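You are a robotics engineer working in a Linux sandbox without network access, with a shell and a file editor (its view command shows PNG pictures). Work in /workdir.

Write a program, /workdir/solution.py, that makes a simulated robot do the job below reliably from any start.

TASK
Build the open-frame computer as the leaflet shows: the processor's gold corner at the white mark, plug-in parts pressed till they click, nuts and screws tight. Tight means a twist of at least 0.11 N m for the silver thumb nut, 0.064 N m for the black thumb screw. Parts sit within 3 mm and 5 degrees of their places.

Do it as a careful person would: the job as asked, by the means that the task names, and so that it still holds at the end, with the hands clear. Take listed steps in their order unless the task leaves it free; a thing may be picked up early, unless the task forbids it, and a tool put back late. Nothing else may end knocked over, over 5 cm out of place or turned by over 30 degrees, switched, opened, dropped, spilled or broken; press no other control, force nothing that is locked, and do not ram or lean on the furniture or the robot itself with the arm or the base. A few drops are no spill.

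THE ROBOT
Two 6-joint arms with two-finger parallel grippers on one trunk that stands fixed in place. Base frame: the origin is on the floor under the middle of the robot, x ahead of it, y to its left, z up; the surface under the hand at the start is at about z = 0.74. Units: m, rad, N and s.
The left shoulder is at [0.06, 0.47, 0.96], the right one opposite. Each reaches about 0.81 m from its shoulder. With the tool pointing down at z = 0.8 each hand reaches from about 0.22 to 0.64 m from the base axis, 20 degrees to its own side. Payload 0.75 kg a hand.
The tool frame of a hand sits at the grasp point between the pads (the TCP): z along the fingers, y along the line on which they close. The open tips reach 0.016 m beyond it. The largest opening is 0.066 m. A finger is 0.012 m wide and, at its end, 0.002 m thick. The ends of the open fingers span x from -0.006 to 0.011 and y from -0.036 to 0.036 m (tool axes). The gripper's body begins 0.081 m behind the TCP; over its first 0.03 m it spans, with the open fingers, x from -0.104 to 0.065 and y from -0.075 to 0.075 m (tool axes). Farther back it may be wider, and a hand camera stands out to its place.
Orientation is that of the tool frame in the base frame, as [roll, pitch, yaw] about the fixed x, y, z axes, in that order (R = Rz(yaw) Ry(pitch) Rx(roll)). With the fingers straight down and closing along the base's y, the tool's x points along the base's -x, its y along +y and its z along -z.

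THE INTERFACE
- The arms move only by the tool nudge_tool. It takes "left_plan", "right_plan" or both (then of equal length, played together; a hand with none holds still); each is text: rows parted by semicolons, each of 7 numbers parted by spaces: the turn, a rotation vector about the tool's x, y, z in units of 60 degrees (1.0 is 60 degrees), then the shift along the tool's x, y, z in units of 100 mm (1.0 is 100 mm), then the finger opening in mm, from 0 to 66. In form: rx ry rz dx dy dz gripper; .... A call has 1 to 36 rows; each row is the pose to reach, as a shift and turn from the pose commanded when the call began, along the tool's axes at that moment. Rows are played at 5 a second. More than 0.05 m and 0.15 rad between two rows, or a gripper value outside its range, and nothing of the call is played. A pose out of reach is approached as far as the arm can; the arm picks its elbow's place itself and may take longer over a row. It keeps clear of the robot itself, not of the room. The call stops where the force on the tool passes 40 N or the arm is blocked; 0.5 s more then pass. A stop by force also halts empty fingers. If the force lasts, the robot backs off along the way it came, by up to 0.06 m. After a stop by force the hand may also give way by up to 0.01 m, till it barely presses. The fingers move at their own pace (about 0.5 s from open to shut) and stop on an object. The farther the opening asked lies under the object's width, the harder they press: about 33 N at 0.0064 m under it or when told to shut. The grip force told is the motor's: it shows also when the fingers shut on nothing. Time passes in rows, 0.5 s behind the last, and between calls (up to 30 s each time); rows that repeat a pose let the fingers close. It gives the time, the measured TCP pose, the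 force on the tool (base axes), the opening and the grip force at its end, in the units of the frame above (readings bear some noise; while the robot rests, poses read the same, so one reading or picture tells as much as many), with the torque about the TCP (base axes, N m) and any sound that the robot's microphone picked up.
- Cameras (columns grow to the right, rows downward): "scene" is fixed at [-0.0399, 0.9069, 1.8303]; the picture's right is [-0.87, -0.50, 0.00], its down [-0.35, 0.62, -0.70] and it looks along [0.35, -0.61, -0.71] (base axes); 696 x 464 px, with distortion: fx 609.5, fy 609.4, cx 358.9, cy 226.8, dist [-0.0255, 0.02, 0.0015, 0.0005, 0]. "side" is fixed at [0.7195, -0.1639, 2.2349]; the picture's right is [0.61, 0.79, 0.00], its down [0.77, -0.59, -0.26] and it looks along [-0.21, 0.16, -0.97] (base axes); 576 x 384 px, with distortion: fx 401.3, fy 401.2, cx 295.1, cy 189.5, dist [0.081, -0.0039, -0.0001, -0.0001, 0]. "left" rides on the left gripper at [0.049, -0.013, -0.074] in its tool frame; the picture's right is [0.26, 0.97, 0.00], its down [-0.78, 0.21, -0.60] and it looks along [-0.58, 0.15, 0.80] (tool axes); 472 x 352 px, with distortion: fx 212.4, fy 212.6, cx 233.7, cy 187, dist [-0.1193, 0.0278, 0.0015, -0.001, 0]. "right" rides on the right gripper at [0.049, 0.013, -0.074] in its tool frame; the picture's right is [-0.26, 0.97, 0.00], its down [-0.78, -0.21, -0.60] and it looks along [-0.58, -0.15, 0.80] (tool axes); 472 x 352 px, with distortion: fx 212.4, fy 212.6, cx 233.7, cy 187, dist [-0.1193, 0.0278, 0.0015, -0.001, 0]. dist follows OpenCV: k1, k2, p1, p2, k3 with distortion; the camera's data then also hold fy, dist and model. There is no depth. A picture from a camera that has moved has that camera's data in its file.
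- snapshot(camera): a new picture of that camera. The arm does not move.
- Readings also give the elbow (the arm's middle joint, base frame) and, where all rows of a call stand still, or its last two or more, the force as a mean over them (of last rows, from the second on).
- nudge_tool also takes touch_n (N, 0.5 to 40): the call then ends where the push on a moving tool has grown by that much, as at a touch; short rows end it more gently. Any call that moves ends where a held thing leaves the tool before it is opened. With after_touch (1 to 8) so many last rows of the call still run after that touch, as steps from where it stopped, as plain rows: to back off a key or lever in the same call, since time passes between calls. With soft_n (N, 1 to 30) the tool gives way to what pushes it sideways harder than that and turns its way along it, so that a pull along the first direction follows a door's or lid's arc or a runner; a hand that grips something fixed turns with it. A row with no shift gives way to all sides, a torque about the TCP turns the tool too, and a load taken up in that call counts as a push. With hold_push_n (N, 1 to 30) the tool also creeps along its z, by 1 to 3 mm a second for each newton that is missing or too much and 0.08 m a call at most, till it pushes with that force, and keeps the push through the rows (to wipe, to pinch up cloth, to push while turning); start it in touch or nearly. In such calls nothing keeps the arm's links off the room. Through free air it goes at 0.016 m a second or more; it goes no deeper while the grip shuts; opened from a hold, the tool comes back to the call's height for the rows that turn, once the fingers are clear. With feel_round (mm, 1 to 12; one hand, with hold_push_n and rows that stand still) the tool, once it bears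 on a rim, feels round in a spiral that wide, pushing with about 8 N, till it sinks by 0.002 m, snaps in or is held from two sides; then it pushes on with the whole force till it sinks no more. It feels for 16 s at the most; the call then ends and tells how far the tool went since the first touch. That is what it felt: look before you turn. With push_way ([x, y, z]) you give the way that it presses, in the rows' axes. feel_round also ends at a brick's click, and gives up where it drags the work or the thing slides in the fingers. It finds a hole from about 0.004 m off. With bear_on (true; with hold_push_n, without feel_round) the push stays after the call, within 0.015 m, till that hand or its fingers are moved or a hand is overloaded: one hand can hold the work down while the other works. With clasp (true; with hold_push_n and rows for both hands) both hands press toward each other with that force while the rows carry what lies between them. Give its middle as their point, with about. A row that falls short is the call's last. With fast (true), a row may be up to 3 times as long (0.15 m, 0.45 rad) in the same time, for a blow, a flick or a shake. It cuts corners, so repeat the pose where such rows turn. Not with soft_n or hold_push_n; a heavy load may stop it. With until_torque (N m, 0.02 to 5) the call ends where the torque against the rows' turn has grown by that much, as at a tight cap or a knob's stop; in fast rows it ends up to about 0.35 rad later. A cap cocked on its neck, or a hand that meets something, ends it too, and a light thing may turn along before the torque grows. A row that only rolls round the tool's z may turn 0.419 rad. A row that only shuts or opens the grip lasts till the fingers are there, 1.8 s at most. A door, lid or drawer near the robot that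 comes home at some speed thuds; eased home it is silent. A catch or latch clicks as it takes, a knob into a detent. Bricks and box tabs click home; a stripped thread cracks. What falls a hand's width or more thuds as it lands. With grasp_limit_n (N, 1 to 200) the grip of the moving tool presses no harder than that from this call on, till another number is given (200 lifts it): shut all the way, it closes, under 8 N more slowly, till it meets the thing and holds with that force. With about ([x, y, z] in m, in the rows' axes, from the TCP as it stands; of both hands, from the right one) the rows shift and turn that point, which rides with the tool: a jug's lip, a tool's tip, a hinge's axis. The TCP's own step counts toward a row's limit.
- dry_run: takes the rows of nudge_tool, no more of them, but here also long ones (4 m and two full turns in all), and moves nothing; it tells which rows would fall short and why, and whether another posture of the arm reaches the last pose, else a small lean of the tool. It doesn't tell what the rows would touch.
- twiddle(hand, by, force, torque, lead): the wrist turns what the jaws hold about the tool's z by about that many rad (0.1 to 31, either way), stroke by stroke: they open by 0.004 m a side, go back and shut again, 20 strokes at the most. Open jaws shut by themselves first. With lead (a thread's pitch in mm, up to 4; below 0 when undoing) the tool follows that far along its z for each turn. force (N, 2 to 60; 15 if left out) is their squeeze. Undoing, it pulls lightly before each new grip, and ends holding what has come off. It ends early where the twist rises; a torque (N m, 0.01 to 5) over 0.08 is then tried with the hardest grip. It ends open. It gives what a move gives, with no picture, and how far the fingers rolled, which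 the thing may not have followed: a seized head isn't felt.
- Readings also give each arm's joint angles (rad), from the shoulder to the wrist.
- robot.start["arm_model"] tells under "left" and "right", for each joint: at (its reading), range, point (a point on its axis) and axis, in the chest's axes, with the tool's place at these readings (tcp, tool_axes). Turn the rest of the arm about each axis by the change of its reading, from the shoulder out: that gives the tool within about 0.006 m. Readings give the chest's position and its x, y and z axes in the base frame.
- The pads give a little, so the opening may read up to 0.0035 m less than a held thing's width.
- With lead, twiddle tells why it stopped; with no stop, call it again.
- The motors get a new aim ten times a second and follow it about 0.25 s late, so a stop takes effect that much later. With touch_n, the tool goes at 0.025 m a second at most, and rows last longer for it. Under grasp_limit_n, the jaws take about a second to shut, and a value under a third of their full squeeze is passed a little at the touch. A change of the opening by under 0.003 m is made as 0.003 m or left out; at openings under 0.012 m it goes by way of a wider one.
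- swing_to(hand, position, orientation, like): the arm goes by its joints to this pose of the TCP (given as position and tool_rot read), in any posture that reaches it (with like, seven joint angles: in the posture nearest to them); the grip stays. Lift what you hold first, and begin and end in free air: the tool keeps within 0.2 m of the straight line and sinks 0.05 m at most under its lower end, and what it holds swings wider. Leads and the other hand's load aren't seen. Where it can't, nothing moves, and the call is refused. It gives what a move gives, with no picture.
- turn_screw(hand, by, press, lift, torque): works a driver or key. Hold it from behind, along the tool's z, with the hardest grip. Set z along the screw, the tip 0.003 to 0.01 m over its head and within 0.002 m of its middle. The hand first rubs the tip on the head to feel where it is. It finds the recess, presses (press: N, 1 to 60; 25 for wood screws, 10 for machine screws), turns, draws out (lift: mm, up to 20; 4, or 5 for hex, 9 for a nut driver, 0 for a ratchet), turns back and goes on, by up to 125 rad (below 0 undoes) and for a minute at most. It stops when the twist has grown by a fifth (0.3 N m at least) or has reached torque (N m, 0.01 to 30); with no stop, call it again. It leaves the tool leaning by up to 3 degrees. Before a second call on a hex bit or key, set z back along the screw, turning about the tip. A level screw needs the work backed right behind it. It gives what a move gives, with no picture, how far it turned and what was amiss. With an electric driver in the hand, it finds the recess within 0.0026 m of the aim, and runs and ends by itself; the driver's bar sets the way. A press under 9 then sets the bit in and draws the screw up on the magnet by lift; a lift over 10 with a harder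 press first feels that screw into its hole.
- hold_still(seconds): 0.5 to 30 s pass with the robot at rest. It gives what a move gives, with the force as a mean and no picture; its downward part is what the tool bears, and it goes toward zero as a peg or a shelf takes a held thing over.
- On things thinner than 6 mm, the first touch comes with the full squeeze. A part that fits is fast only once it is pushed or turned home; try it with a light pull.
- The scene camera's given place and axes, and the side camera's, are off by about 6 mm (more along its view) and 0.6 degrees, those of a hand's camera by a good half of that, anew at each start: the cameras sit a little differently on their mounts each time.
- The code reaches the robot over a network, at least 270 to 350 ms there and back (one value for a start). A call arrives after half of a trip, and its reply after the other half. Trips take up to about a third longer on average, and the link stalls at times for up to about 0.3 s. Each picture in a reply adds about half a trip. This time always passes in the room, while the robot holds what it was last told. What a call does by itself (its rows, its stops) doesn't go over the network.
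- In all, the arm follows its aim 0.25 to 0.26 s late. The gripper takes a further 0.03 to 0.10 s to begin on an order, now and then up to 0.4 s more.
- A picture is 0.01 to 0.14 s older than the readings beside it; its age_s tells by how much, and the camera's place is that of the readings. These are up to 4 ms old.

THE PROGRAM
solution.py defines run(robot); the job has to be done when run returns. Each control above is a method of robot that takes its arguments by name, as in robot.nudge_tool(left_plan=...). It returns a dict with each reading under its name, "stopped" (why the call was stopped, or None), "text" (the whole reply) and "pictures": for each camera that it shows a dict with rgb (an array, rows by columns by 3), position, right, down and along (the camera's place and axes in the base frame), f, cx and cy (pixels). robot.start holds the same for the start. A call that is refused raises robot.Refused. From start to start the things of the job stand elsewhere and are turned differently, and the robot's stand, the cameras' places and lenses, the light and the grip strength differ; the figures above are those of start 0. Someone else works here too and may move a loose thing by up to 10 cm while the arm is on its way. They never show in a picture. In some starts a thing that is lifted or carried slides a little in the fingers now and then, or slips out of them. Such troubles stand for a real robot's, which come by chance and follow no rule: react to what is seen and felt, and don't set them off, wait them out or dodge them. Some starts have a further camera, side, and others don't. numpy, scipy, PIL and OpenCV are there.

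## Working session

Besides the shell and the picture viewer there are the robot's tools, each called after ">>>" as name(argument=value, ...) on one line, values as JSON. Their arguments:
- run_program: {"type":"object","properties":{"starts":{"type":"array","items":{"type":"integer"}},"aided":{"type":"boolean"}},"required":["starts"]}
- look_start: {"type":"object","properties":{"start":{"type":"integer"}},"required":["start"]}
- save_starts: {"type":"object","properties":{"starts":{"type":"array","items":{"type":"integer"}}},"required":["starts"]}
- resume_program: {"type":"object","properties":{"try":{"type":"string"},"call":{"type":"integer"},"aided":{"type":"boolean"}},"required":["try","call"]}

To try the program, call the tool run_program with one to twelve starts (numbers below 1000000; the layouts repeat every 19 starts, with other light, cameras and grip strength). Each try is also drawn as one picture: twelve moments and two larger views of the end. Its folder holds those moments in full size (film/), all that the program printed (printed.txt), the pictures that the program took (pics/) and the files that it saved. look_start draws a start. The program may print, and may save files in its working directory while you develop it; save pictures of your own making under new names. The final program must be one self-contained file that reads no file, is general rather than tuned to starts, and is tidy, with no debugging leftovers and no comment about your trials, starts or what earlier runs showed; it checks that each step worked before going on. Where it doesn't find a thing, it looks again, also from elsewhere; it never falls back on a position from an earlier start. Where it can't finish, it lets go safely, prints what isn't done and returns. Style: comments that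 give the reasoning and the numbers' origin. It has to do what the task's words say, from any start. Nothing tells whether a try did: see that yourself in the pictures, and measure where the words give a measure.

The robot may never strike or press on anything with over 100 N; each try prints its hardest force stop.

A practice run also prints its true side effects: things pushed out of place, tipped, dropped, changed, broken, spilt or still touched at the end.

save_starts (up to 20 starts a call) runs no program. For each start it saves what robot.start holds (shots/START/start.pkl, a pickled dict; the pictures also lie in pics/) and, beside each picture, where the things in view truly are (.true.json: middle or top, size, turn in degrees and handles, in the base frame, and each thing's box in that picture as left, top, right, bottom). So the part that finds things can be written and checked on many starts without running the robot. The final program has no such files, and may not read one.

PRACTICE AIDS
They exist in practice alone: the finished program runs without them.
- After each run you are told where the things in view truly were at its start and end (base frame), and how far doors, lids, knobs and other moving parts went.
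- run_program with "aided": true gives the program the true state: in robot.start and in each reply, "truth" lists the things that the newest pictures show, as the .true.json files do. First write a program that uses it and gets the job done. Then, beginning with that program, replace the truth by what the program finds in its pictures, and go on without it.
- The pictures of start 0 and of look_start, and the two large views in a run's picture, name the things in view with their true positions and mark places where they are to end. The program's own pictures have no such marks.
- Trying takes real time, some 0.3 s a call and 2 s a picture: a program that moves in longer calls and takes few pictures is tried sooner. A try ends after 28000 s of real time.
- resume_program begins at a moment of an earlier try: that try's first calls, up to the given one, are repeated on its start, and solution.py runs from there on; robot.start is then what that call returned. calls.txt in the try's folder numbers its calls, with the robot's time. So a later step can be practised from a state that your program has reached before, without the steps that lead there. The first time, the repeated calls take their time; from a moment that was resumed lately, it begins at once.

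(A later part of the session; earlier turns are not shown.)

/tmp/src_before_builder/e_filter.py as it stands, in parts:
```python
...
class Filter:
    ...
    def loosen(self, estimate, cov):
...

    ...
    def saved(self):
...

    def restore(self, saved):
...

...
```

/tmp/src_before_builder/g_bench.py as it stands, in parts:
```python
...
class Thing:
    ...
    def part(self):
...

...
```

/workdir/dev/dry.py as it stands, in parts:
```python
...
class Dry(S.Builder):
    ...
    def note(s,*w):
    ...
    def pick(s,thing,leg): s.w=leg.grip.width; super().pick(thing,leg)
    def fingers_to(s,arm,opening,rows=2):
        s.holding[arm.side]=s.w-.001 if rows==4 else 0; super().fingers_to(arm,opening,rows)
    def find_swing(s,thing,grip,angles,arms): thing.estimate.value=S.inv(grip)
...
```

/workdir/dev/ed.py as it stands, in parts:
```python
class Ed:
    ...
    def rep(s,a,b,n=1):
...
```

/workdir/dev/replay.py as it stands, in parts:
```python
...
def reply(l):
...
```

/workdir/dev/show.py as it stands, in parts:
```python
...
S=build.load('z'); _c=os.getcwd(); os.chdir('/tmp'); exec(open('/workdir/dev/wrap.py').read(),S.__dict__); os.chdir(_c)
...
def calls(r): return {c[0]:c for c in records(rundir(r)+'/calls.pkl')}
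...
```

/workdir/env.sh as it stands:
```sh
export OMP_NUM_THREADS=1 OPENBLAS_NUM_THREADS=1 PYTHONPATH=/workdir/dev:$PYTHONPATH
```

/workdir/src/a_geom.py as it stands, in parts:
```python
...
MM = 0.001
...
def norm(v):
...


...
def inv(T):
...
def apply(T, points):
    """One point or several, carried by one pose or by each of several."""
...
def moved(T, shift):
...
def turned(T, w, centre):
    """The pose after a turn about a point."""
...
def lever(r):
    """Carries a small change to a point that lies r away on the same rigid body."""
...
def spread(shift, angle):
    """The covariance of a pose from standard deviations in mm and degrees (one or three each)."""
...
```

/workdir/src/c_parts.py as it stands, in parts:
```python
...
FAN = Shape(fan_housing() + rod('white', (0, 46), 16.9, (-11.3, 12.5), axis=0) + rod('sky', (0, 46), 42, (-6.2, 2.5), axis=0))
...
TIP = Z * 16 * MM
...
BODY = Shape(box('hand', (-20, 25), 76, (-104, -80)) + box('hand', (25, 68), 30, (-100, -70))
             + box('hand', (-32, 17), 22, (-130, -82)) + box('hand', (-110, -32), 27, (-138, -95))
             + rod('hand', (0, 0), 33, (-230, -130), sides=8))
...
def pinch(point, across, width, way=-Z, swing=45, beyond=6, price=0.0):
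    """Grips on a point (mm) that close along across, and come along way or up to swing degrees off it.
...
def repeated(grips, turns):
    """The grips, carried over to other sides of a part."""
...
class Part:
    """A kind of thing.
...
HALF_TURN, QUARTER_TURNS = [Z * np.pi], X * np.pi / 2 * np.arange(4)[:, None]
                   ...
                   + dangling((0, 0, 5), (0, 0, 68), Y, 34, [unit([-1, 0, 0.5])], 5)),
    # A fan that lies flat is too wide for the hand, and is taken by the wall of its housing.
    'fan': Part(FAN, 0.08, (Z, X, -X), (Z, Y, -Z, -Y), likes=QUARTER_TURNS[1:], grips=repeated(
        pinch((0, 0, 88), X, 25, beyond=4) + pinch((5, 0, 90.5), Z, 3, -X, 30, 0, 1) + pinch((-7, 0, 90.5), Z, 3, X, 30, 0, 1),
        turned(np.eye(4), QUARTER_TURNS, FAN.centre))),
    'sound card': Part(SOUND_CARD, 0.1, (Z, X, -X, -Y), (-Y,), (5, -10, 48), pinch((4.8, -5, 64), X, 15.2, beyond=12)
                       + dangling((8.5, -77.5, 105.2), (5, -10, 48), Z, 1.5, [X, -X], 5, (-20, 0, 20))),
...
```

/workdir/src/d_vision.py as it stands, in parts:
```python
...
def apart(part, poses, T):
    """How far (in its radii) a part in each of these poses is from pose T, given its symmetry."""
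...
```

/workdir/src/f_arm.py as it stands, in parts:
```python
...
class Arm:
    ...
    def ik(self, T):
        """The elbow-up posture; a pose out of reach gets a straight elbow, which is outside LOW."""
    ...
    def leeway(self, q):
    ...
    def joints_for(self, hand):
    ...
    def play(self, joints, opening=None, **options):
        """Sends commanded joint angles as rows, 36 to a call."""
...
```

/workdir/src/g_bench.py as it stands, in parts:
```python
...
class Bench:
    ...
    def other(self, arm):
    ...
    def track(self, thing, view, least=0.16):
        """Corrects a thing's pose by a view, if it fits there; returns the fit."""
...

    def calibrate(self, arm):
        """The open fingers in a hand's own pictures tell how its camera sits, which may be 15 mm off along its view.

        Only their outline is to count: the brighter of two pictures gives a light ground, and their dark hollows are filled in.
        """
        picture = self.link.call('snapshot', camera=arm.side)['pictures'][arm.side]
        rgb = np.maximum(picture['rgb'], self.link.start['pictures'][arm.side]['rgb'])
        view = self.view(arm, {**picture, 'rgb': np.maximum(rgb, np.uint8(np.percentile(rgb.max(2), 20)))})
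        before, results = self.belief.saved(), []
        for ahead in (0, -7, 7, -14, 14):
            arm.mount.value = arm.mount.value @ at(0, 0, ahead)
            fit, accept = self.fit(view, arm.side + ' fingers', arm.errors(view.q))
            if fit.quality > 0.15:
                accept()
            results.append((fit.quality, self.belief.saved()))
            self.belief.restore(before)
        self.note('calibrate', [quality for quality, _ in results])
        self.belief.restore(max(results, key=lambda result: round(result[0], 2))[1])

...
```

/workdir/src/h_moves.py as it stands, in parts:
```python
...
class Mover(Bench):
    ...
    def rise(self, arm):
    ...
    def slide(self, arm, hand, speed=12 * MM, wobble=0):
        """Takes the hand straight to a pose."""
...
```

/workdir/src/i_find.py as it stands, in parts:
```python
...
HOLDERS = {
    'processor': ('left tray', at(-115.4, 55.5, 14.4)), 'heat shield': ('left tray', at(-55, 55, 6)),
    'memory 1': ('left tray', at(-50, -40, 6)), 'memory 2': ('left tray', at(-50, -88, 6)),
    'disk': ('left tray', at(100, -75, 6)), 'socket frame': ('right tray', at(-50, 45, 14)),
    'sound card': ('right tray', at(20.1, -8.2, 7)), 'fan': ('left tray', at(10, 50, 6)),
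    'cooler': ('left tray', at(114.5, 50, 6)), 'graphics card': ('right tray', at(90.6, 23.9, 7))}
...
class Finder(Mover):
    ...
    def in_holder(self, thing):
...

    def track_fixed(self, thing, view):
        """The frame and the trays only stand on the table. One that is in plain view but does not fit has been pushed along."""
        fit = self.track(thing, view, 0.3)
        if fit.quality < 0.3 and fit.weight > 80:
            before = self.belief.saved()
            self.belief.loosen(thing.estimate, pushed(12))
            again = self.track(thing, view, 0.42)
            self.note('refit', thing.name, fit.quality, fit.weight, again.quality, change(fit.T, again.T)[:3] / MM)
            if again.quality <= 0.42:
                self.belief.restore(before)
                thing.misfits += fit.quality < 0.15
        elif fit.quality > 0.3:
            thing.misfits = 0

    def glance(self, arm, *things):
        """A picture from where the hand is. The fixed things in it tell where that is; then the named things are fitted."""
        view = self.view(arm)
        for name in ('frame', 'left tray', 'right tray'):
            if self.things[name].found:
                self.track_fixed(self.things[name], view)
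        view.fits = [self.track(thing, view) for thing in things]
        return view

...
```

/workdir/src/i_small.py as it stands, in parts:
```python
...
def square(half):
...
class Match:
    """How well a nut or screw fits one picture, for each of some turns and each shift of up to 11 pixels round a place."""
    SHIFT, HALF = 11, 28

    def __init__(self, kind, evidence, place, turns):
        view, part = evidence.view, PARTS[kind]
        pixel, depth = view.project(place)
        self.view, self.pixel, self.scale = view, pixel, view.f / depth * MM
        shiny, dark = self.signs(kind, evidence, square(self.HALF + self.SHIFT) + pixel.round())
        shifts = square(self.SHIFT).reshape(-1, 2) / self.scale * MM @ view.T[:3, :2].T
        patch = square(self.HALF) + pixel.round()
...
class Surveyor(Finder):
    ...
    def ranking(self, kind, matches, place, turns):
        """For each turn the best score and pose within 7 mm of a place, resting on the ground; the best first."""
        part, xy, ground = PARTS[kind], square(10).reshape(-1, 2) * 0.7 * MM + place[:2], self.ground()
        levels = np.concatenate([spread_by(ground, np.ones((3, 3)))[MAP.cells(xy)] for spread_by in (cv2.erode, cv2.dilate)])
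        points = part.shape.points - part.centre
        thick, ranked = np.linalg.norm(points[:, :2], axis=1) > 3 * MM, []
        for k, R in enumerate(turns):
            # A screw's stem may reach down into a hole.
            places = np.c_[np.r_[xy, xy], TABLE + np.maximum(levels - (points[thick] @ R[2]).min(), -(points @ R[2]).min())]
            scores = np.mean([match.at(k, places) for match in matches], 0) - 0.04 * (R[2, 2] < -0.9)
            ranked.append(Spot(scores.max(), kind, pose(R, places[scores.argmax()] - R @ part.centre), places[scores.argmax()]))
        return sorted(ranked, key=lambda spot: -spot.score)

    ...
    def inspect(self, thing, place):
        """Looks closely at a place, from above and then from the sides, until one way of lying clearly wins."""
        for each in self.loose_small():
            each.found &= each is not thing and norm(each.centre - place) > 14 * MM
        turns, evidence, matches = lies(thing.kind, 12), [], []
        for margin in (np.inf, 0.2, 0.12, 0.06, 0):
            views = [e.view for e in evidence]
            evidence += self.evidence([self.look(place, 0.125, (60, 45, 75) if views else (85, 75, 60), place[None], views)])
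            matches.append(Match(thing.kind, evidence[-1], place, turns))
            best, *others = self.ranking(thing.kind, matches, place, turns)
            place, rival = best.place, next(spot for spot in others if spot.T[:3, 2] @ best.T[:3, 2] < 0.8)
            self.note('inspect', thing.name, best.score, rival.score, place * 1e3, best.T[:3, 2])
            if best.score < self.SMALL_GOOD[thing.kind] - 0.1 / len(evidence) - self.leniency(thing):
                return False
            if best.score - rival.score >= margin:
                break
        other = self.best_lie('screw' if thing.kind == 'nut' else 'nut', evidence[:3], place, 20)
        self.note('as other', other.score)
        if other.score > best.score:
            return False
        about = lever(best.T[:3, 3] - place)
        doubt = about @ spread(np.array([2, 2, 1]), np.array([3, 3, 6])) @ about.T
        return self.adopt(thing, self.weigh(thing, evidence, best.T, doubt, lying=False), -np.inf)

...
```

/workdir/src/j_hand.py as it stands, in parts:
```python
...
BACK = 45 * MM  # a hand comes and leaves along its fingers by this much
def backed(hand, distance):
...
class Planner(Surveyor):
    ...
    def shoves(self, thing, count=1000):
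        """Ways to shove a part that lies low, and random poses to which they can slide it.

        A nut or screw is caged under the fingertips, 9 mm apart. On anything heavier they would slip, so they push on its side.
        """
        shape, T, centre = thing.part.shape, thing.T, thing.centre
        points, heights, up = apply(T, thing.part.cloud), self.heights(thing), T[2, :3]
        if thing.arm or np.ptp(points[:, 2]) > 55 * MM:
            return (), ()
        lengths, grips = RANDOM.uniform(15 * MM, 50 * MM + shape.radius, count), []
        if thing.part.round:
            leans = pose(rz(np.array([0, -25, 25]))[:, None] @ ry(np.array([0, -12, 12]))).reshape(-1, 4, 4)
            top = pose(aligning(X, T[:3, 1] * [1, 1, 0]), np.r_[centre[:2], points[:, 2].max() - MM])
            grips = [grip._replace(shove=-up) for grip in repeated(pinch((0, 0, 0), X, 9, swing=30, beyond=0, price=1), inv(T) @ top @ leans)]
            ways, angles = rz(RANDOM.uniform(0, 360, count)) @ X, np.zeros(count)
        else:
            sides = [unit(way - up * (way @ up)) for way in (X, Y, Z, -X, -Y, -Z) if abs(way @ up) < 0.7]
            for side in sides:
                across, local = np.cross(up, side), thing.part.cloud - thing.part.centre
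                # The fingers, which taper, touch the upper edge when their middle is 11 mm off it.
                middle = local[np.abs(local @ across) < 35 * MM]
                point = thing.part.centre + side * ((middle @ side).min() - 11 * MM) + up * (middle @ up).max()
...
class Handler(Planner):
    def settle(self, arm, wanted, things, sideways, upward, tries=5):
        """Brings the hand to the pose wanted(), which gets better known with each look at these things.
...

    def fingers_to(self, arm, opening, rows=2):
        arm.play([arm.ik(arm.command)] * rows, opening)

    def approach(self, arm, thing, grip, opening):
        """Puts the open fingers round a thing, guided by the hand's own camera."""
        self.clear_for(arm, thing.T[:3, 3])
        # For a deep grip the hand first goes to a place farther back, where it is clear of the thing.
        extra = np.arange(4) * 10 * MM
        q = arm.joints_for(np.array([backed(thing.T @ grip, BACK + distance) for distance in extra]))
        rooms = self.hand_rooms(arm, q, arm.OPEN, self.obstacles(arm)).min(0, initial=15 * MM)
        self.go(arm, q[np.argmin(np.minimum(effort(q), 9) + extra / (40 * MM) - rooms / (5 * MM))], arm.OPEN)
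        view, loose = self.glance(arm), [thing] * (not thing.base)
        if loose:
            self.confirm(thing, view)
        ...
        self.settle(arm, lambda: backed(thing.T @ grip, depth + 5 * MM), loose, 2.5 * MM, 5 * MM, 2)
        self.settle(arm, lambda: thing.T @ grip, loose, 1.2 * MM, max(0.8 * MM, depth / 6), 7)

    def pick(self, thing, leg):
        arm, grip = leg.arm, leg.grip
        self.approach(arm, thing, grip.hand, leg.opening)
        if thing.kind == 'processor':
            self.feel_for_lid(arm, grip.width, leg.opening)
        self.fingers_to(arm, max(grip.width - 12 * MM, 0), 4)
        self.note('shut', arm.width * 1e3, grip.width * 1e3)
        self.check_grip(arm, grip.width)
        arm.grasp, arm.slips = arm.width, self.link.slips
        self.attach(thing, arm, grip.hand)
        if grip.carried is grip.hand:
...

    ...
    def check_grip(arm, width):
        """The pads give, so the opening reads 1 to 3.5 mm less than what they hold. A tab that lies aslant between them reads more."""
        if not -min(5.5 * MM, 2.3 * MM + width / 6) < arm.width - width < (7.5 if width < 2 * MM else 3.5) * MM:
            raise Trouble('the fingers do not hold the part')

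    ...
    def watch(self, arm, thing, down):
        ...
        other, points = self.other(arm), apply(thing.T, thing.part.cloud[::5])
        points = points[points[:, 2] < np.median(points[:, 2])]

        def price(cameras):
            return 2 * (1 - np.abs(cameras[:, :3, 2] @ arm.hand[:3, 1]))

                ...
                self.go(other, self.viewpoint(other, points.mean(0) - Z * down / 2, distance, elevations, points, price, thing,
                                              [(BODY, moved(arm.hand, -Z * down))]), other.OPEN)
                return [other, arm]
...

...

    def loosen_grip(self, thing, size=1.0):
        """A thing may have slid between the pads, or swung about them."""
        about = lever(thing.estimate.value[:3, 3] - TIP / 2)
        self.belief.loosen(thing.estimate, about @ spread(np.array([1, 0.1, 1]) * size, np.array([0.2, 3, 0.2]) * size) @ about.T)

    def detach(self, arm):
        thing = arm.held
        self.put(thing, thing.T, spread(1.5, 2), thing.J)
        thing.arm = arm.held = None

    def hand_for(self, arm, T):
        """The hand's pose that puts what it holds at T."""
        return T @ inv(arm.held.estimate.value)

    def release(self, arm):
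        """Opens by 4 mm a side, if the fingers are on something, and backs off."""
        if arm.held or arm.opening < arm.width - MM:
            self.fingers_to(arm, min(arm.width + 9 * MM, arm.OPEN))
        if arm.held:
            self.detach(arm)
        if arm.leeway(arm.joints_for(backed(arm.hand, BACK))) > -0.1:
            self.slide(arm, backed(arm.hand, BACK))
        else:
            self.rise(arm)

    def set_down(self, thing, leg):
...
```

View /tmp/a.png

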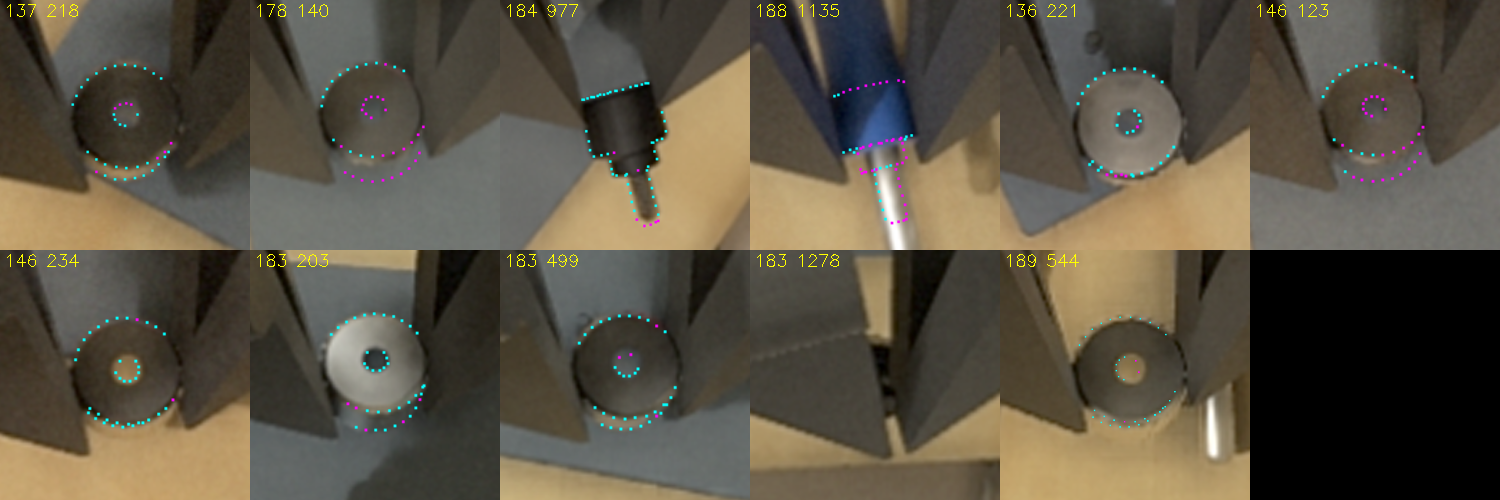

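```bash
cd /workdir; . ./env.sh; cat dev/ed.py; cd dev; cat > /tmp/e1.py <<'E'
from ed import Ed
e=Ed('i_small.py')
e.rep("each shift of up to 11 pixels round a place.\"\"\"\n    SHIFT, HALF = 11, 28","each shift of up to 16 pixels round a place.\"\"\"\n    SHIFT, HALF = 16, 28")
e.rep("within 7 mm of a place","within 9 mm of a place")
e.rep("square(10).reshape(-1, 2) * 0.7 * MM","square(13).reshape(-1, 2) * 0.7 * MM")
e.rep("for margin in (np.inf, 0.2, 0.12, 0.06, 0):","for margin in (np.inf, 0.2, 0.12, 0.07, 0.05, 0.04, 0.03, 0):")
e=Ed('j_hand.py')
e.rep('''    def loosen_grip(self, thing, size=1.0):
        """A thing may have slid between the pads, or swung about them."""
        about = lever(thing.estimate.value[:3, 3] - TIP / 2)
        self.belief.loosen(thing.estimate, about @ spread(np.array([1, 0.1, 1]) * size, np.array([0.2, 3, 0.2]) * size) @ about.T)

''','')
e.rep('''    def fingers_to(self, arm, opening, rows=2):
        arm.play([arm.ik(arm.command)] * rows, opening)
''','''    def fingers_to(self, arm, opening, rows=2, squeeze=200):
        arm.play([arm.ik(arm.command)] * rows, opening, grasp_limit_n=squeeze)
''')
e.rep('''        self.fingers_to(arm, max(grip.width - 12 * MM, 0), 4)
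        self.note('shut', arm.width * 1e3, grip.width * 1e3)
        self.check_grip(arm, grip.width)
        arm.grasp, arm.slips = arm.width, self.link.slips
''','''        # A nut or screw that is caught by an edge would shoot out of a hard grip, so it is first felt for with 5 N.
        for squeeze in (5, 200)[not thing.part.round:]:
            self.fingers_to(arm, max(grip.width - 12 * MM, 0), 4 if squeeze > 5 else 7, squeeze)
            self.note('shut', arm.width * 1e3, grip.width * 1e3, arm.reply[arm.side + '_grasp_force'])
            self.check_grip(arm, grip.width)
        arm.grasp, arm.slips = min(arm.width, grip.width + 1.5 * MM), self.link.slips
''')
e.rep('''A tab that lies aslant between them reads more."""
        if not -min(5.5 * MM, 2.3 * MM + width / 6) < arm.width - width < (7.5 if width < 2 * MM else 3.5) * MM:''',
'''A tab that lies aslant reads more, as does a screw's neck."""
        if not -min(5.5 * MM, 2.3 * MM + width / 6) < arm.width - width < (9 * MM - width if width < 4 * MM else 3.5 * MM):''')
e.rep("pinch((0, 0, 0), X, 9, swing=30, beyond=0, price=1)","pinch((0, 0, 0), X, 9, swing=30, beyond=0, price=7)")
e.rep('''A nut or screw is caged under the fingertips, 9 mm apart. On anything heavier they would slip, so they push on its side.
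''','''A nut or screw is caged under the fingertips, 9 mm apart; it may roll away, so that has a high price.
        On anything heavier the tips would slip, so they push on its side.
''')
e.rep('''        if thing.arm or np.ptp(points[:, 2]) > 55 * MM:
            return (), ()
''','''        if thing.arm or np.ptp(points[:, 2]) > 55 * MM or self.is_in_holder(thing):
            return (), ()
''')
e.rep('''[(BODY, moved(arm.hand, -Z * down))]), other.OPEN)''','''[(BODY, low), (BODY, backed(low, BACK))]), other.OPEN)''')
e.rep('''        points = points[points[:, 2] < np.median(points[:, 2])]

''','''        points, low = points[points[:, 2] < np.median(points[:, 2])], moved(arm.hand, -Z * down)

''')
e.rep('''        if arm.leeway(arm.joints_for(backed(arm.hand, BACK))) > -0.1:
            self.slide(arm, backed(arm.hand, BACK))
        else:
            self.rise(arm)
''','''        if arm.leeway(arm.joints_for(backed(arm.hand, BACK))) > -0.1:
            with contextlib.suppress(Stopped):
                return self.slide(arm, backed(arm.hand, BACK))
        self.rise(arm)
''')
e.rep('''        self.settle(arm, lambda: thing.T @ grip, loose, 1.2 * MM, max(0.8 * MM, depth / 6), 7)
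''','''        try:
            self.settle(arm, lambda: thing.T @ grip, loose, 1.2 * MM, max(0.8 * MM, depth / 6), 7)
        except Trouble:  # A finger that has landed on a ledge beside the part may be deep enough all the same.
            off = (inv(arm.hand) @ thing.T @ grip)[:3, 3]
            if norm(off[:2]) > 3.5 * MM or not 0 < off[2] < min(depth - 3.5 * MM, 7 * MM):
                raise
''')
e=Ed('g_bench.py')
e.rep('''    def calibrate(self, arm):''','''    def loosen_grip(self, thing, size=1.0):
        """A thing may have slid between the pads, or swung about them."""
        about = lever(thing.estimate.value[:3, 3] - TIP / 2)
        self.belief.loosen(thing.estimate, about @ spread(np.array([1, 0.1, 1]) * size, np.array([0.2, 3, 0.2]) * size) @ about.T)

    def track_held(self, thing, view):
        """A held part may be farther off than a fit reaches. If it fits badly, it is also tried at some shifts along the pads."""
        before, fit = self.belief.saved(), self.track(thing, view)
        results = [(fit.quality + 0.25, fit, self.belief.saved())]
        for way in (X, -X, Z, -Z) if fit.quality < 0.25 and fit.weight > 12 else ():
            self.belief.restore(before)
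            thing.estimate.value = moved(thing.estimate.value, way * 5.5 * MM)
            self.loosen_grip(thing, 1.5)
            fit = self.track(thing, view)
            results.append((fit.quality * (fit.weight > 12), fit, self.belief.saved()))
        _, fit, belief = max(results, key=lambda result: result[0])
        if fit is not results[0][1]: self.note('SHIFTED', [result[0] for result in results])
        self.belief.restore(belief)
        return fit

    def calibrate(self, arm):''')
e=Ed('i_find.py')
e.rep("view.fits = [self.track(thing, view) for thing in things]","view.fits = [(self.track_held if thing.arm else self.track)(thing, view) for thing in things]")
e.rep('''    def track_fixed(self, thing, view):''','''    def is_in_holder(self, thing):
        return thing.name in HOLDERS and norm(thing.centre - apply(self.in_holder(thing)[0], thing.part.centre)) < 5 * MM

    def track_fixed(self, thing, view):''')
e=Ed('c_parts.py')
e.rep('''    # A fan that lies flat is too wide for the hand, and is taken by the wall of its housing.
    'fan': Part(FAN, 0.08, (Z, X, -X), (Z, Y, -Z, -Y), likes=QUARTER_TURNS[1:], grips=repeated(
        pinch((0, 0, 88), X, 25, beyond=4) + pinch((5, 0, 90.5), Z, 3, -X, 30, 0, 1) + pinch((-7, 0, 90.5), Z, 3, X, 30, 0, 1),
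        turned(np.eye(4), QUARTER_TURNS, FAN.centre))),
''','''    'fan': Part(FAN, 0.08, (Z, X, -X), (Z, Y, -Z, -Y), likes=QUARTER_TURNS[1:],
                grips=repeated(pinch((0, 0, 88), X, 25, beyond=4), turned(np.eye(4), QUARTER_TURNS, FAN.centre))),
''')
E
python3 /tmp/e1.py; cat ../src/e_filter.py | sed -n '/def saved/,$p'; grep -n "HOLDERS = " -A9 ../src/i_find.py; sed -i 's/def fingers_to(s,arm,opening,rows=2):/def fingers_to(s,arm,opening,rows=2,squeeze=200):/; s/s.w-.001 if rows==4 else 0/s.w-.001 if rows>=4 else 0/' dry.py; grep -n "def nudge_tool" -A6 mock.py
```

```text
class Ed:
    def __init__(s,p): s.p=p if '/' in p else '/workdir/src/'+p; s.s=open(s.p).read()
    def rep(s,a,b,n=1):
        assert s.s.count(a)==n or (n==0 and a in s.s),(s.s.count(a),a); s.s=s.s.replace(a,b); return s.save()
    def cut(s,a,b,new):
        i=s.s.index(a); j=s.s.index(b,i) if b else len(s.s); s.s=s.s[:i]+new+s.s[j:]; return s.save()
    def save(s): open(s.p,'w').write(s.s); return s
    def saved(self):
        return self.P.copy(), [e.value for e in self.estimates]

    def restore(self, saved):
        self.P = saved[0].copy()
        for e, value in zip(self.estimates, saved[1]):
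            e.value = value

    def doubt(self, J):
        return J @ self.P @ J.T

    def update(self, J, cov, d, info):
        """Something that depends on the errors by J, and had covariance cov, was corrected by d with this information."""
        gain = self.P @ J.T @ np.linalg.inv(cov)
        self.P -= gain @ (cov - np.linalg.inv(np.linalg.inv(cov) + info)) @ gain.T
        self.P = (self.P + self.P.T) / 2
        step = gain @ d
        for e in self.estimates:
            e.value = e.value + step[e.rows] if e.value.ndim == 1 else changed(e.value, step[e.rows])
8:HOLDERS = {
9-    'processor': ('left tray', at(-115.4, 55.5, 14.4)), 'heat shield': ('left tray', at(-55, 55, 6)),
10-    'memory 1': ('left tray', at(-50, -40, 6)), 'memory 2': ('left tray', at(-50, -88, 6)),
11-    'disk': ('left tray', at(100, -75, 6)), 'socket frame': ('right tray', at(-50, 45, 14)),
12-    'sound card': ('right tray', at(20.1, -8.2, 7)), 'fan': ('left tray', at(10, 50, 6)),
13-    'cooler': ('left tray', at(114.5, 50, 6)), 'graphics card': ('right tray', at(90.6, 23.9, 7))}
14-
15-
16-@functools.cache
17-def as_sought(name, gone):
8:    def nudge_tool(s,**kw):
9-        for k in('left','right'):
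10-            if k+'_plan' in kw:
11-                R=np.array([[float(x) for x in r.split()] for r in kw[k+'_plan'].split(';')]); T=S.pose(S.turn(R[:,:3]*np.pi/3),R[:,3:6]/10)
12-                A=np.concatenate([[np.eye(4)],T]); D=S.inv(A[:-1])@A[1:]
13-                a,b=np.linalg.norm(D[:,:3,3],axis=1).max(),np.linalg.norm(S.turn_of(D[:,:3,:3]),axis=1).max()
14-                assert kw.get('fast') or (a<.05 and b<.15) or (b<.419 and not R[:,[0,1,3,4,5]].any()),(a,b)
```

```bash
cd /workdir; . ./env.sh; for s in 176 178 180; do echo == $s; awk '/STEP graphics/{f=1} /STEP screw 1/{f=0} f' runs/030_start$s/log.txt | grep -E "LEG|TROUBLE|TOOK|shut|lifted|swing|tilt|left the|thud|FAILED" | cut -c1-190; done
```

```text
== 176
956 2394 LEG graphics card right 13.1 False [0.434 -0.246 -0.867] [0.06 0.015 -0.998] [0.626 -0.576 0.816] [0 -1 0] False 
972 2427 shut 5.8 1.5
973 2428 TROUBLE graphics card the graphics card has slipped out
979 2439 LEG graphics card right 12.6 False [0.39 -0.113 -0.914] [-0.031 0.057 -0.998] [0.565 -0.387 0.821] [0 -1 0] False 
993 2469 shut 5.7 1.5
994 2471 TROUBLE graphics card the graphics card has slipped out
1000 2482 LEG graphics card right 14.3 False [0.392 -0.112 -0.913] [-0.03 0.054 -0.998] [0.565 -0.387 0.821] [0 -1 0] False 
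1013 2511 shut 6.2 1.5
1014 2513 TROUBLE graphics card the graphics card has slipped out
1020 2524 LEG graphics card right 13.3 False [0.399 -0.12 -0.909] [-0.03 0.054 -0.998] [0.565 -0.387 0.821] [0 -1 0] False 
1027 2541 shut 5.9 1.5
1028 2543 TROUBLE graphics card the graphics card has slipped out
1034 2554 LEG graphics card right 12.8 False [0.395 -0.12 -0.911] [-0.046 0.042 -0.998] [0.563 -0.349 0.821] [0 -1 0] False 
1041 2571 shut 5.2 1.5
1044 2578 swing 0.21@-27 0.14@-25 0.16@-28 0.01@-69 0.15@-28 -0.05@-90
1044 2578 lifted 3.1 [-49.6 -0 -9.7 0 -26.7 -0]
1044 2578 LEG graphics card right 5.38 False [-0.017 0.015 -1] [-0.372 0.34 -0.864] [0.563 -0.349 0.821] [0 -1 0] True 
1046 2588   * nudge_tool stopped in row 12 (right hand): the held thing left the tool; the commanded pose is now the measured one stopped in row 12 (right hand): the held thing left the tool
1046 2588 TROUBLE graphics card stopped in row 12 (right hand): the held thing left the tool; the commanded pose is now the measured one
1056 2608 LEG graphics card right 5.7 False [0.088 0.272 -0.958] [-0.048 0.044 -0.998] [0.563 -0.349 0.821] [0 -1 0] False 
1065 2635 shut 1.9 1.5
1068 2640 swing 0.81@-42 0.81@-41 0.81@-42 0.79@-41 0.79@-41 0.13@-82
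1068 2640 lifted 1.9 [-67.7 0 -38 -0 -41.7 0]
1068 2640 LEG graphics card right 5.11 False [0.02 -0.01 -1] [0.647 0.299 -0.702] [0.667 -0.587 0.816] [0 -1 0] True 
1073 2658 swing 0.57@17 0.57@17 0.57@17 0.57@18 0.57@17 0.57@18
1073 2658 tilt 18.5 [34 12.4 39.8]
1079 2667 swing 0.55@-1 0.55@-1 0.54@-1 0.54@-1 0.54@-1 0.54@-0
1079 2667 tilt 0.616 [0.8 1 10.6]
1082 2672 swing 0.54@-0 0.55@-0 0.55@-0 0.55@-0 0.54@-0 0.55@-0
1082 2672 tilt 0.331 [2.7 3.1 1.4]
1086 2679 LEG graphics card right 1.37 True [0.364 -0.792 -0.491] [-0.001 0.501 -0.865] [0.447 -0.121 0.759] [0.001 0.001 1] True 
1096 2704 shut 36.6 36.6
1098 2705 lifted 36.6 [-3.4 1.4 -1 -0.9 -0.1 -0.1]
1166 2879 TOOK graphics card 485 real 5.18e+03 cpu 303
== 178
775 2003 LEG graphics card right 12.9 False [0.044 0.792 -0.609] [0.055 0.029 -0.998] [0.63 -0.598 0.816] [0 -1 0] False 
789 2035 shut 2.2 1.5
791 2040   * nudge_tool stopped in row 12 (right hand): the held thing left the tool; the commanded pose is now the measured one stopped in row 12 (right hand): the held thing left the tool;
791 2040 TROUBLE graphics card stopped in row 12 (right hand): the held thing left the tool; the commanded pose is now the measured one
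801 2058 TROUBLE graphics card no way to take the graphics card to its place
811 2086 TROUBLE graphics card no way to take the graphics card to its place
820 2106 TROUBLE graphics card no way to take the graphics card to its place
830 2132 TROUBLE graphics card no way to take the graphics card to its place
839 2152 TROUBLE graphics card no way to take the graphics card to its place
849 2178 TROUBLE graphics card no way to take the graphics card to its place
853 2187 FAILED graphics card Trouble('the graphics card could not be fitted')
856 2199 TOOK graphics card 196 real 3.74e+03 cpu 364
== 180
877 2060 LEG graphics card right 17.6 False [0.36 0.13 -0.924] [0.366 0.111 -0.924] [0.513 -0.228 0.751] [0.998 0.059 -0.013] True SHOVE
894 2114 LEG graphics card right 11.1 False [0.135 0.409 -0.902] [0.05 0.037 -0.998] [0.533 -0.546 0.816] [0 -1 0] False 
901 2130 shut 1.9 1.5
904 2137 swing 0.15@-68 0.16@-79 0.16@-56 0.05@-90 0.11@-31 0.10@-42
904 2137 lifted 2.2 [-102.9 0 -35.7 0 -55.9 0]
904 2137 LEG graphics card right 5.57 False [0.048 0.206 -0.977] [0.073 -0.789 -0.61] [0.601 -0.53 0.816] [0 -1 0] True 
905 2145   * nudge_tool stopped in row 21 (right hand): the held thing left the tool; the commanded pose is now the measured one heard: thud / stopped in row 21 (right hand): the held thing 
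905 2145 TROUBLE graphics card stopped in row 21 (right hand): the held thing left the tool; the commanded pose is now the measured one
917 2168 LEG graphics card right 9.35 False [0.564 -0.746 -0.354] [0.049 0.044 -0.998] [0.593 -0.531 0.816] [0 -1 0] False 
927 2198 shut 2.9 1.5
930 2204 swing 0.65@-42 0.65@-42 0.65@-42 0.62@-41 0.16@-81 0.62@-42
930 2204 lifted 1.9 [-69.1 0 -37.2 -0 -41.8 0]
930 2204 LEG graphics card right 4.61 False [-0.014 0.002 -1] [0.532 0.477 -0.7] [0.593 -0.531 0.816] [0 -1 0] True 
935 2222 swing 0.56@31 0.59@29 0.57@31 0.57@31 0.56@31 0.62@29
935 2222 tilt 28.7 [43 31.9 39.1]
939 2229 swing 0.61@0 0.61@0 0.60@0 0.59@2 0.58@2 0.60@-0
939 2229 tilt 0.661 [-0.6 -3.3 13.4]
942 2235 swing 0.59@-0 0.55@2 0.55@2 0.58@-0 0.55@2 0.58@-0
942 2235 tilt 0.457 [3.9 2.4 3.5]
946 2243 LEG graphics card right 1.25 True [0.585 -0.636 -0.503] [-0.005 0.502 -0.865] [0.446 -0.016 0.759] [0 0.002 1] True 
955 2262 shut 36.6 36.6
957 2264 lifted 36.6 [-2.4 1.7 -2.3 -0.9 -0.3 -0.3]
1032 2449 TROUBLE graphics card the graphics card does not sit in its place
1049 2494 LEG graphics card left 3.28 True [-0.387 -0.619 -0.684] [0.008 -0.706 -0.708] [0.446 -0.016 0.759] [0 0.002 1] True 
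1062 2519 shut 36.7 36.6
1064 2521 lifted 36.7 [0.746 -0.476 -0.949 0.495 0.146 0.009]
1084 2565 TOOK graphics card 505 real 4.56e+03 cpu 354
```

```bash
cd /workdir; . ./env.sh; for f in runs/02[89]*/log.txt runs/03[0-2]*/log.txt; do awk -v f=$(echo $f | cut -c6-17) '/ LEG /{leg=$4" "$6" "$7; p=0} / shut .* 1.5$/{printf "\n%s %s %s shut %s:", f,$1,leg,$4; p=1; next} p&&/ swing /{printf " %s", $4} p&&/TROUBLE/{printf " TROUBLE %s %s %s %s", $(NF-8),$(NF-2),$(NF-1),$NF} p&&/thud/{printf " thud"} p&&/ lifted /{printf " w%s",$4}' $f; done
```

```text
028_start133 757 graphics right 7.93 shut 4.8: thud 0.52@78 w3.4
028_start135 592 graphics right 9.58 shut 4.6: 0.67@-26 w1.7
028_start136 757 graphics right 9.19 shut 5.3: TROUBLE graphics hold the part
028_start136 773 graphics right 9.83 shut 6: TROUBLE graphics hold the part
028_start136 794 graphics right 10.4 shut 5: TROUBLE graphics hold the part
028_start136 810 graphics right 11.3 shut 4.8: 0.69@-34 w1.9
028_start137 817 graphics right 6.16 shut 1.8: TROUBLE tool; the measured one
028_start137 841 graphics right 6.93 shut 1.8: 0.83@-12 w1.8
028_start138 640 graphics right 11.2 shut 5.8: TROUBLE graphics hold the part
028_start138 662 graphics right 14 shut 6.7: TROUBLE graphics hold the part
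028_start138 686 graphics right 16.7 shut 6.1: TROUBLE graphics hold the part
028_start138 708 graphics right 16 shut 6.1: TROUBLE graphics hold the part
028_start138 724 graphics right 15.5 shut 5.4: TROUBLE graphics hold the part
028_start138 744 graphics right 14.1 shut 6.4: TROUBLE graphics hold the part
028_start145 866 graphics right 8.45 shut 1.8: 0.65@-48 w1.5
028_start146 701 graphics right 22.9 shut 3.9: TROUBLE tool; the measured one TROUBLE way to its place TROUBLE way to its place TROUBLE way to its place TROUBLE way to its place TROUBLE way to its place TROUBLE way to its place
029_start152 208 graphics right 8.95 shut 1.9: 0.66@-37 w1.9
029_start165 74 graphics right 10.9 shut 4.4: 0.49@-52 w1.8
030_start171 590 graphics right 10.9 shut 3.5: thud 0.64@28 w2
030_start173 550 graphics right 8.94 shut 1.6: 0.63@-20 w1.6
030_start176 972 graphics right 13.1 shut 5.8: TROUBLE TROUBLE has slipped out
030_start176 993 graphics right 12.6 shut 5.7: TROUBLE TROUBLE has slipped out
030_start176 1013 graphics right 14.3 shut 6.2: TROUBLE TROUBLE has slipped out
030_start176 1027 graphics right 13.3 shut 5.9: TROUBLE TROUBLE has slipped out
030_start176 1041 graphics right 12.8 shut 5.2: 0.21@-27 w3.1
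030_start176 1065 graphics right 5.7 shut 1.9: 0.81@-42 w1.9
030_start178 789 graphics right 12.9 shut 2.2: TROUBLE tool; the measured one TROUBLE way to its place TROUBLE way to its place TROUBLE way to its place TROUBLE way to its place TROUBLE way to its place TROUBLE way to its place
030_start180 901 graphics right 11.1 shut 1.9: 0.15@-68 w2.2
030_start180 927 graphics right 9.35 shut 2.9: 0.65@-42 w1.9
030_start183 1047 graphics right 9.06 shut 1.8: 0.47@-50 w2
030_start184 784 graphics right 8.66 shut 5.1: 0.73@-32 w1.9
030_start185 652 graphics right 10.1 shut 2: 0.73@-31 w1.8
```

```bash
cd /workdir; . ./env.sh; cd dev; cat > tab.py <<'E'
from show import *
for spec in sys.argv[1:]:
    r,a,b=spec.split(':'); C=calls(r); print('==',r)
    for n in range(int(a),int(b)):
        c=C[n]; o=c[3]
        if c[1]=='snapshot': continue
        t=[t for t in o.get('truth') or [] if 'graphics' in t['name']]
        z=S.Rotation.from_euler('xyz',o['right_tool_rot']).as_matrix()
        print(n,len(c[2].get('right_plan','').split(';')),np.round(o['right_position'],3),np.round(z[:,2],2),np.round(z[:,1],2),'w %.1f'%(o['right_width']*1e3),o['right_contact_force'],t and (t[0]['centre'],t[0]['yaw'],t[0]['tilt'],t[0]['foot_top_z']),str(o['stopped'])[:20],o.get('heard',''))
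E
python3 tab.py 30_178:787:794 30_180:900:908 30_176:1040:1049 28_137:816:823 28_146:700:706 30_173:549:555 30_185:651:657; timeout 200 python3 show.py 30_178:778,786,800+30_180:898,903,912+30_176:1038,1043,1052+28_137:812,826+28_146:698 "graphics card" 150
```

```text
== 30_178
787 7 [ 0.62 -0.16  0.84] [ 0.05  0.78 -0.62] [ 0.29 -0.61 -0.74] w 21.8 [3.1, 1.6, -2.1] ([0.562, -0.226, 0.789], 45.0, 24, [0.733, 0.845]) None 
789 4 [ 0.62 -0.16  0.84] [ 0.05  0.78 -0.62] [ 0.29 -0.61 -0.74] w 2.2 [-1.5, -0.8, 0.4] ([0.561, -0.231, 0.79], 37.0, 41, [0.735, 0.844]) None 
790 5 [ 0.62 -0.16  0.86] [ 0.05  0.78 -0.63] [ 0.29 -0.61 -0.74] w 2.3 [11.9, 3.3, -4.7] ([0.563, -0.222, 0.802], 32.0, 43, [0.736, 0.869]) None 
791 12 [ 0.58 -0.18  0.99] [ 0.05  0.78 -0.62] [ 0.28 -0.61 -0.74] w 0.0 [6.2, 1.0, 1.9] ([0.592, -0.146, 0.797], 36.0, 28, [0.722, 0.872]) stopped in row 12 (r 
792 1 [ 0.58 -0.18  0.99] [ 0.05  0.78 -0.62] [ 0.28 -0.61 -0.74] w 0.0 [4.8, 1.9, 1.0] ([0.592, -0.146, 0.797], 36.0, 27, [0.722, 0.871]) None 
793 1 [ 0.58 -0.18  0.99] [ 0.05  0.78 -0.62] [ 0.28 -0.61 -0.74] w 0.0 [4.1, 1.4, 0.7] ([0.592, -0.146, 0.797], 36.0, 27, [0.722, 0.871]) None 
== 30_180
901 4 [ 0.65 -0.3   0.77] [ 0.12  0.38 -0.92] [ 0.44 -0.85 -0.29] w 1.9 [2.1, 1.1, 0.3] ([0.552, -0.278, 0.78], 15.0, 109, [0.745, 0.815]) None 
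902 5 [ 0.65 -0.3   0.79] [ 0.12  0.38 -0.92] [ 0.42 -0.86 -0.3 ] w 1.6 [6.5, 2.7, -3.6] ([0.549, -0.279, 0.791], 15.0, 109, [0.745, 0.836]) None 
903 19 [ 0.56 -0.33  0.99] [ 0.03  0.17 -0.99] [ 0.39 -0.91 -0.14] w 2.2 [-1.1, -0.6, -6.1] ([0.54, -0.302, 0.868], 101.0, 76, [0.761, 0.975]) None 
905 36 [ 0.63 -0.38  1.06] [ 0.34 -0.35 -0.87] [0.92 0.32 0.23] w 0.0 [15.8, 6.4, 3.2] ([0.714, -0.411, 0.85], 12.0, 116, [0.74, 0.96]) stopped in row 21 (r thud
906 1 [ 0.63 -0.38  1.06] [ 0.34 -0.34 -0.88] [0.92 0.32 0.23] w 0.0 [15.5, 5.9, 3.8] ([0.656, -0.421, 0.836], -74.0, 90, [0.74, 0.933]) None 
907 1 [ 0.63 -0.38  1.06] [ 0.34 -0.34 -0.88] [0.92 0.32 0.23] w 0.0 [15.4, 4.4, 2.8] ([0.656, -0.421, 0.836], -74.0, 90, [0.74, 0.933]) None 
== 30_176
1041 4 [ 0.72 -0.55  0.78] [ 0.39 -0.12 -0.91] [-0.89 -0.32 -0.34] w 5.2 [6.1, -0.5, 1.6] ([0.645, -0.48, 0.759], -71.0, 90, [0.74, 0.777]) None 
1042 5 [ 0.72 -0.55  0.8 ] [ 0.4  -0.11 -0.91] [-0.88 -0.31 -0.35] w 1.8 [15.3, -1.9, -3.4] ([0.648, -0.483, 0.77], -66.0, 71, [0.736, 0.804]) None 
1043 20 [ 0.57 -0.53  0.99] [-0.02  0.04 -1.  ] [-0.95 -0.31  0.01] w 3.1 [-6.2, 2.2, -7.4] ([0.561, -0.495, 0.87], -129.0, 61, [0.76, 0.98]) None 
1045 1 [ 0.57 -0.53  0.99] [-0.01  0.04 -1.  ] [-0.95 -0.31  0.  ] w 3.1 [-4.2, 1.2, -8.0] ([0.562, -0.495, 0.872], -129.0, 61, [0.762, 0.982]) None 
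1046 29 [ 0.54 -0.48  1.  ] [-0.18  0.22 -0.96] [-0.63  0.72  0.28] w 0.0 [-2.6, 0.1, -1.0] ([0.495, -0.485, 0.793], 148.0, 106, [0.74, 0.846]) stopped in row 12 (r 
1047 1 [ 0.54 -0.48  1.  ] [-0.18  0.22 -0.96] [-0.63  0.72  0.28] w 0.0 [-2.2, 0.8, -0.9] ([0.495, -0.486, 0.792], 148.0, 106, [0.74, 0.844]) None 
1048 1 [ 0.54 -0.48  1.  ] [-0.18  0.22 -0.96] [-0.63  0.72  0.28] w 0.0 [-1.9, 0.5, -0.5] ([0.495, -0.486, 0.792], 148.0, 105, [0.74, 0.843]) None 
== 28_137
816 7 [ 0.57 -0.39  0.78] [ 0.05  0.06 -1.  ] [-0.74  0.67  0.01] w 21.0 [6.7, 0.7, -2.2] ([0.594, -0.293, 0.763], -134.0, 92, [0.74, 0.786]) None 
817 4 [ 0.57 -0.39  0.78] [ 0.05  0.06 -1.  ] [-0.74  0.67  0.01] w 1.8 [9.0, 1.8, 0.2] ([0.595, -0.293, 0.763], -134.0, 92, [0.74, 0.786]) None 
818 5 [ 0.57 -0.39  0.81] [ 0.06  0.07 -1.  ] [-0.74  0.68 -0.  ] w 1.8 [11.1, 2.1, -4.2] ([0.597, -0.295, 0.777], -134.0, 91, [0.74, 0.813]) None 
819 16 [ 0.58 -0.39  0.86] [ 0.08  0.06 -1.  ] [-0.74  0.68 -0.02] w 0.0 [2.0, 1.9, 0.0] ([0.595, -0.3, 0.763], -133.0, 92, [0.74, 0.786]) stopped in row 4 (ri 
820 1 [ 0.58 -0.39  0.86] [ 0.08  0.06 -1.  ] [-0.74  0.68 -0.02] w 0.0 [2.8, 1.2, 0.2] ([0.595, -0.3, 0.763], -133.0, 92, [0.74, 0.786]) None 
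821 1 [ 0.58 -0.39  0.86] [ 0.08  0.06 -1.  ] [-0.74  0.68 -0.02] w 0.0 [2.3, 0.5, 0.9] ([0.595, -0.3, 0.763], -133.0, 92, [0.74, 0.786]) None 
822 10 [ 0.54 -0.34  1.01] [ 0.26 -0.06 -0.96] [-0.96  0.09 -0.26] w 66.1 [3.3, 0.1, 1.5] ([0.595, -0.3, 0.763], -133.0, 92, [0.74, 0.786]) None 
== 28_146
701 4 [ 0.64 -0.17  0.76] [ 0.32  0.18 -0.93] [ 0.95 -0.15  0.29] w 3.9 [-2.6, 0.8, 2.9] ([0.59, -0.269, 0.763], 87.0, 94, [0.74, 0.785]) None 
702 5 [ 0.64 -0.17  0.78] [ 0.32  0.16 -0.93] [ 0.94 -0.15  0.3 ] w 0.4 [5.3, 3.1, -1.5] ([0.589, -0.274, 0.772], 86.0, 80, [0.743, 0.8]) None 
703 20 [ 0.59 -0.21  0.89] [ 0.17  0.03 -0.99] [ 0.98 -0.14  0.16] w 0.0 [-8.7, -4.3, -1.9] ([0.585, -0.286, 0.778], 97.0, 115, [0.739, 0.817]) stopped in row 10 (r 
704 1 [ 0.59 -0.21  0.89] [ 0.17  0.03 -0.99] [ 0.98 -0.14  0.16] w 0.0 [-8.9, -5.2, -2.2] ([0.586, -0.286, 0.778], 97.0, 114, [0.739, 0.816]) None 
705 1 [ 0.59 -0.21  0.89] [ 0.17  0.03 -0.99] [ 0.98 -0.14  0.16] w 0.0 [-8.3, -4.5, -1.4] ([0.586, -0.286, 0.778], 97.0, 114, [0.739, 0.816]) None 
== 30_173
549 1 [ 0.48 -0.29  0.78] [ 0.01 -0.03 -1.  ] [ 0.2   0.98 -0.02] w 20.9 [4.0, 1.4, 0.5] ([0.57, -0.35, 0.764], 171.0, 90, [0.74, 0.788]) None 
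550 4 [ 0.48 -0.29  0.78] [ 0.   -0.03 -1.  ] [ 0.2   0.98 -0.02] w 1.6 [2.3, 1.1, -0.6] ([0.57, -0.35, 0.764], 171.0, 90, [0.74, 0.788]) None 
551 5 [ 0.49 -0.29  0.81] [ 0.02 -0.02 -1.  ] [ 0.19  0.98 -0.02] w 1.6 [8.3, 4.5, -3.8] ([0.573, -0.349, 0.777], 171.0, 90, [0.739, 0.815]) None 
552 16 [ 0.49 -0.29  1.  ] [-0.06  0.01 -1.  ] [0.17 0.99 0.  ] w 1.6 [5.1, 1.9, -2.1] ([0.514, -0.33, 0.891], -171.0, 85, [0.789, 0.994]) None 
554 12 [ 0.39 -0.5   0.98] [-0.34 -0.03 -0.94] [-0.22  0.97  0.04] w 1.8 [-0.8, 1.0, -6.5] ([0.39, -0.543, 0.862], -47.0, 84, [0.76, 0.965]) None 
== 30_185
652 4 [ 0.55 -0.15  0.79] [-0.09  0.19 -0.98] [ 0.94 -0.32 -0.15] w 2.0 [-13.6, -7.8, 0.7] ([0.579, -0.249, 0.781], 77.0, 84, [0.732, 0.831]) None 
653 5 [ 0.55 -0.15  0.81] [-0.09  0.18 -0.98] [ 0.94 -0.32 -0.14] w 1.8 [18.2, 9.7, -3.0] ([0.578, -0.251, 0.791], 76.0, 84, [0.755, 0.826]) None 
654 17 [ 0.49 -0.19  1.  ] [-0.04  0.04 -1.  ] [ 0.95 -0.32 -0.05] w 1.8 [-6.6, -3.9, -6.8] ([0.527, -0.243, 0.903], 72.0, 89, [0.812, 0.993]) None 
656 13 [ 0.58 -0.44  0.97] [ 0.39  0.47 -0.79] [ 0.73 -0.68 -0.04] w 1.8 [0.2, 0.3, -4.1] ([0.634, -0.45, 0.868], -41.0, 89, [0.77, 0.965]) None 
```

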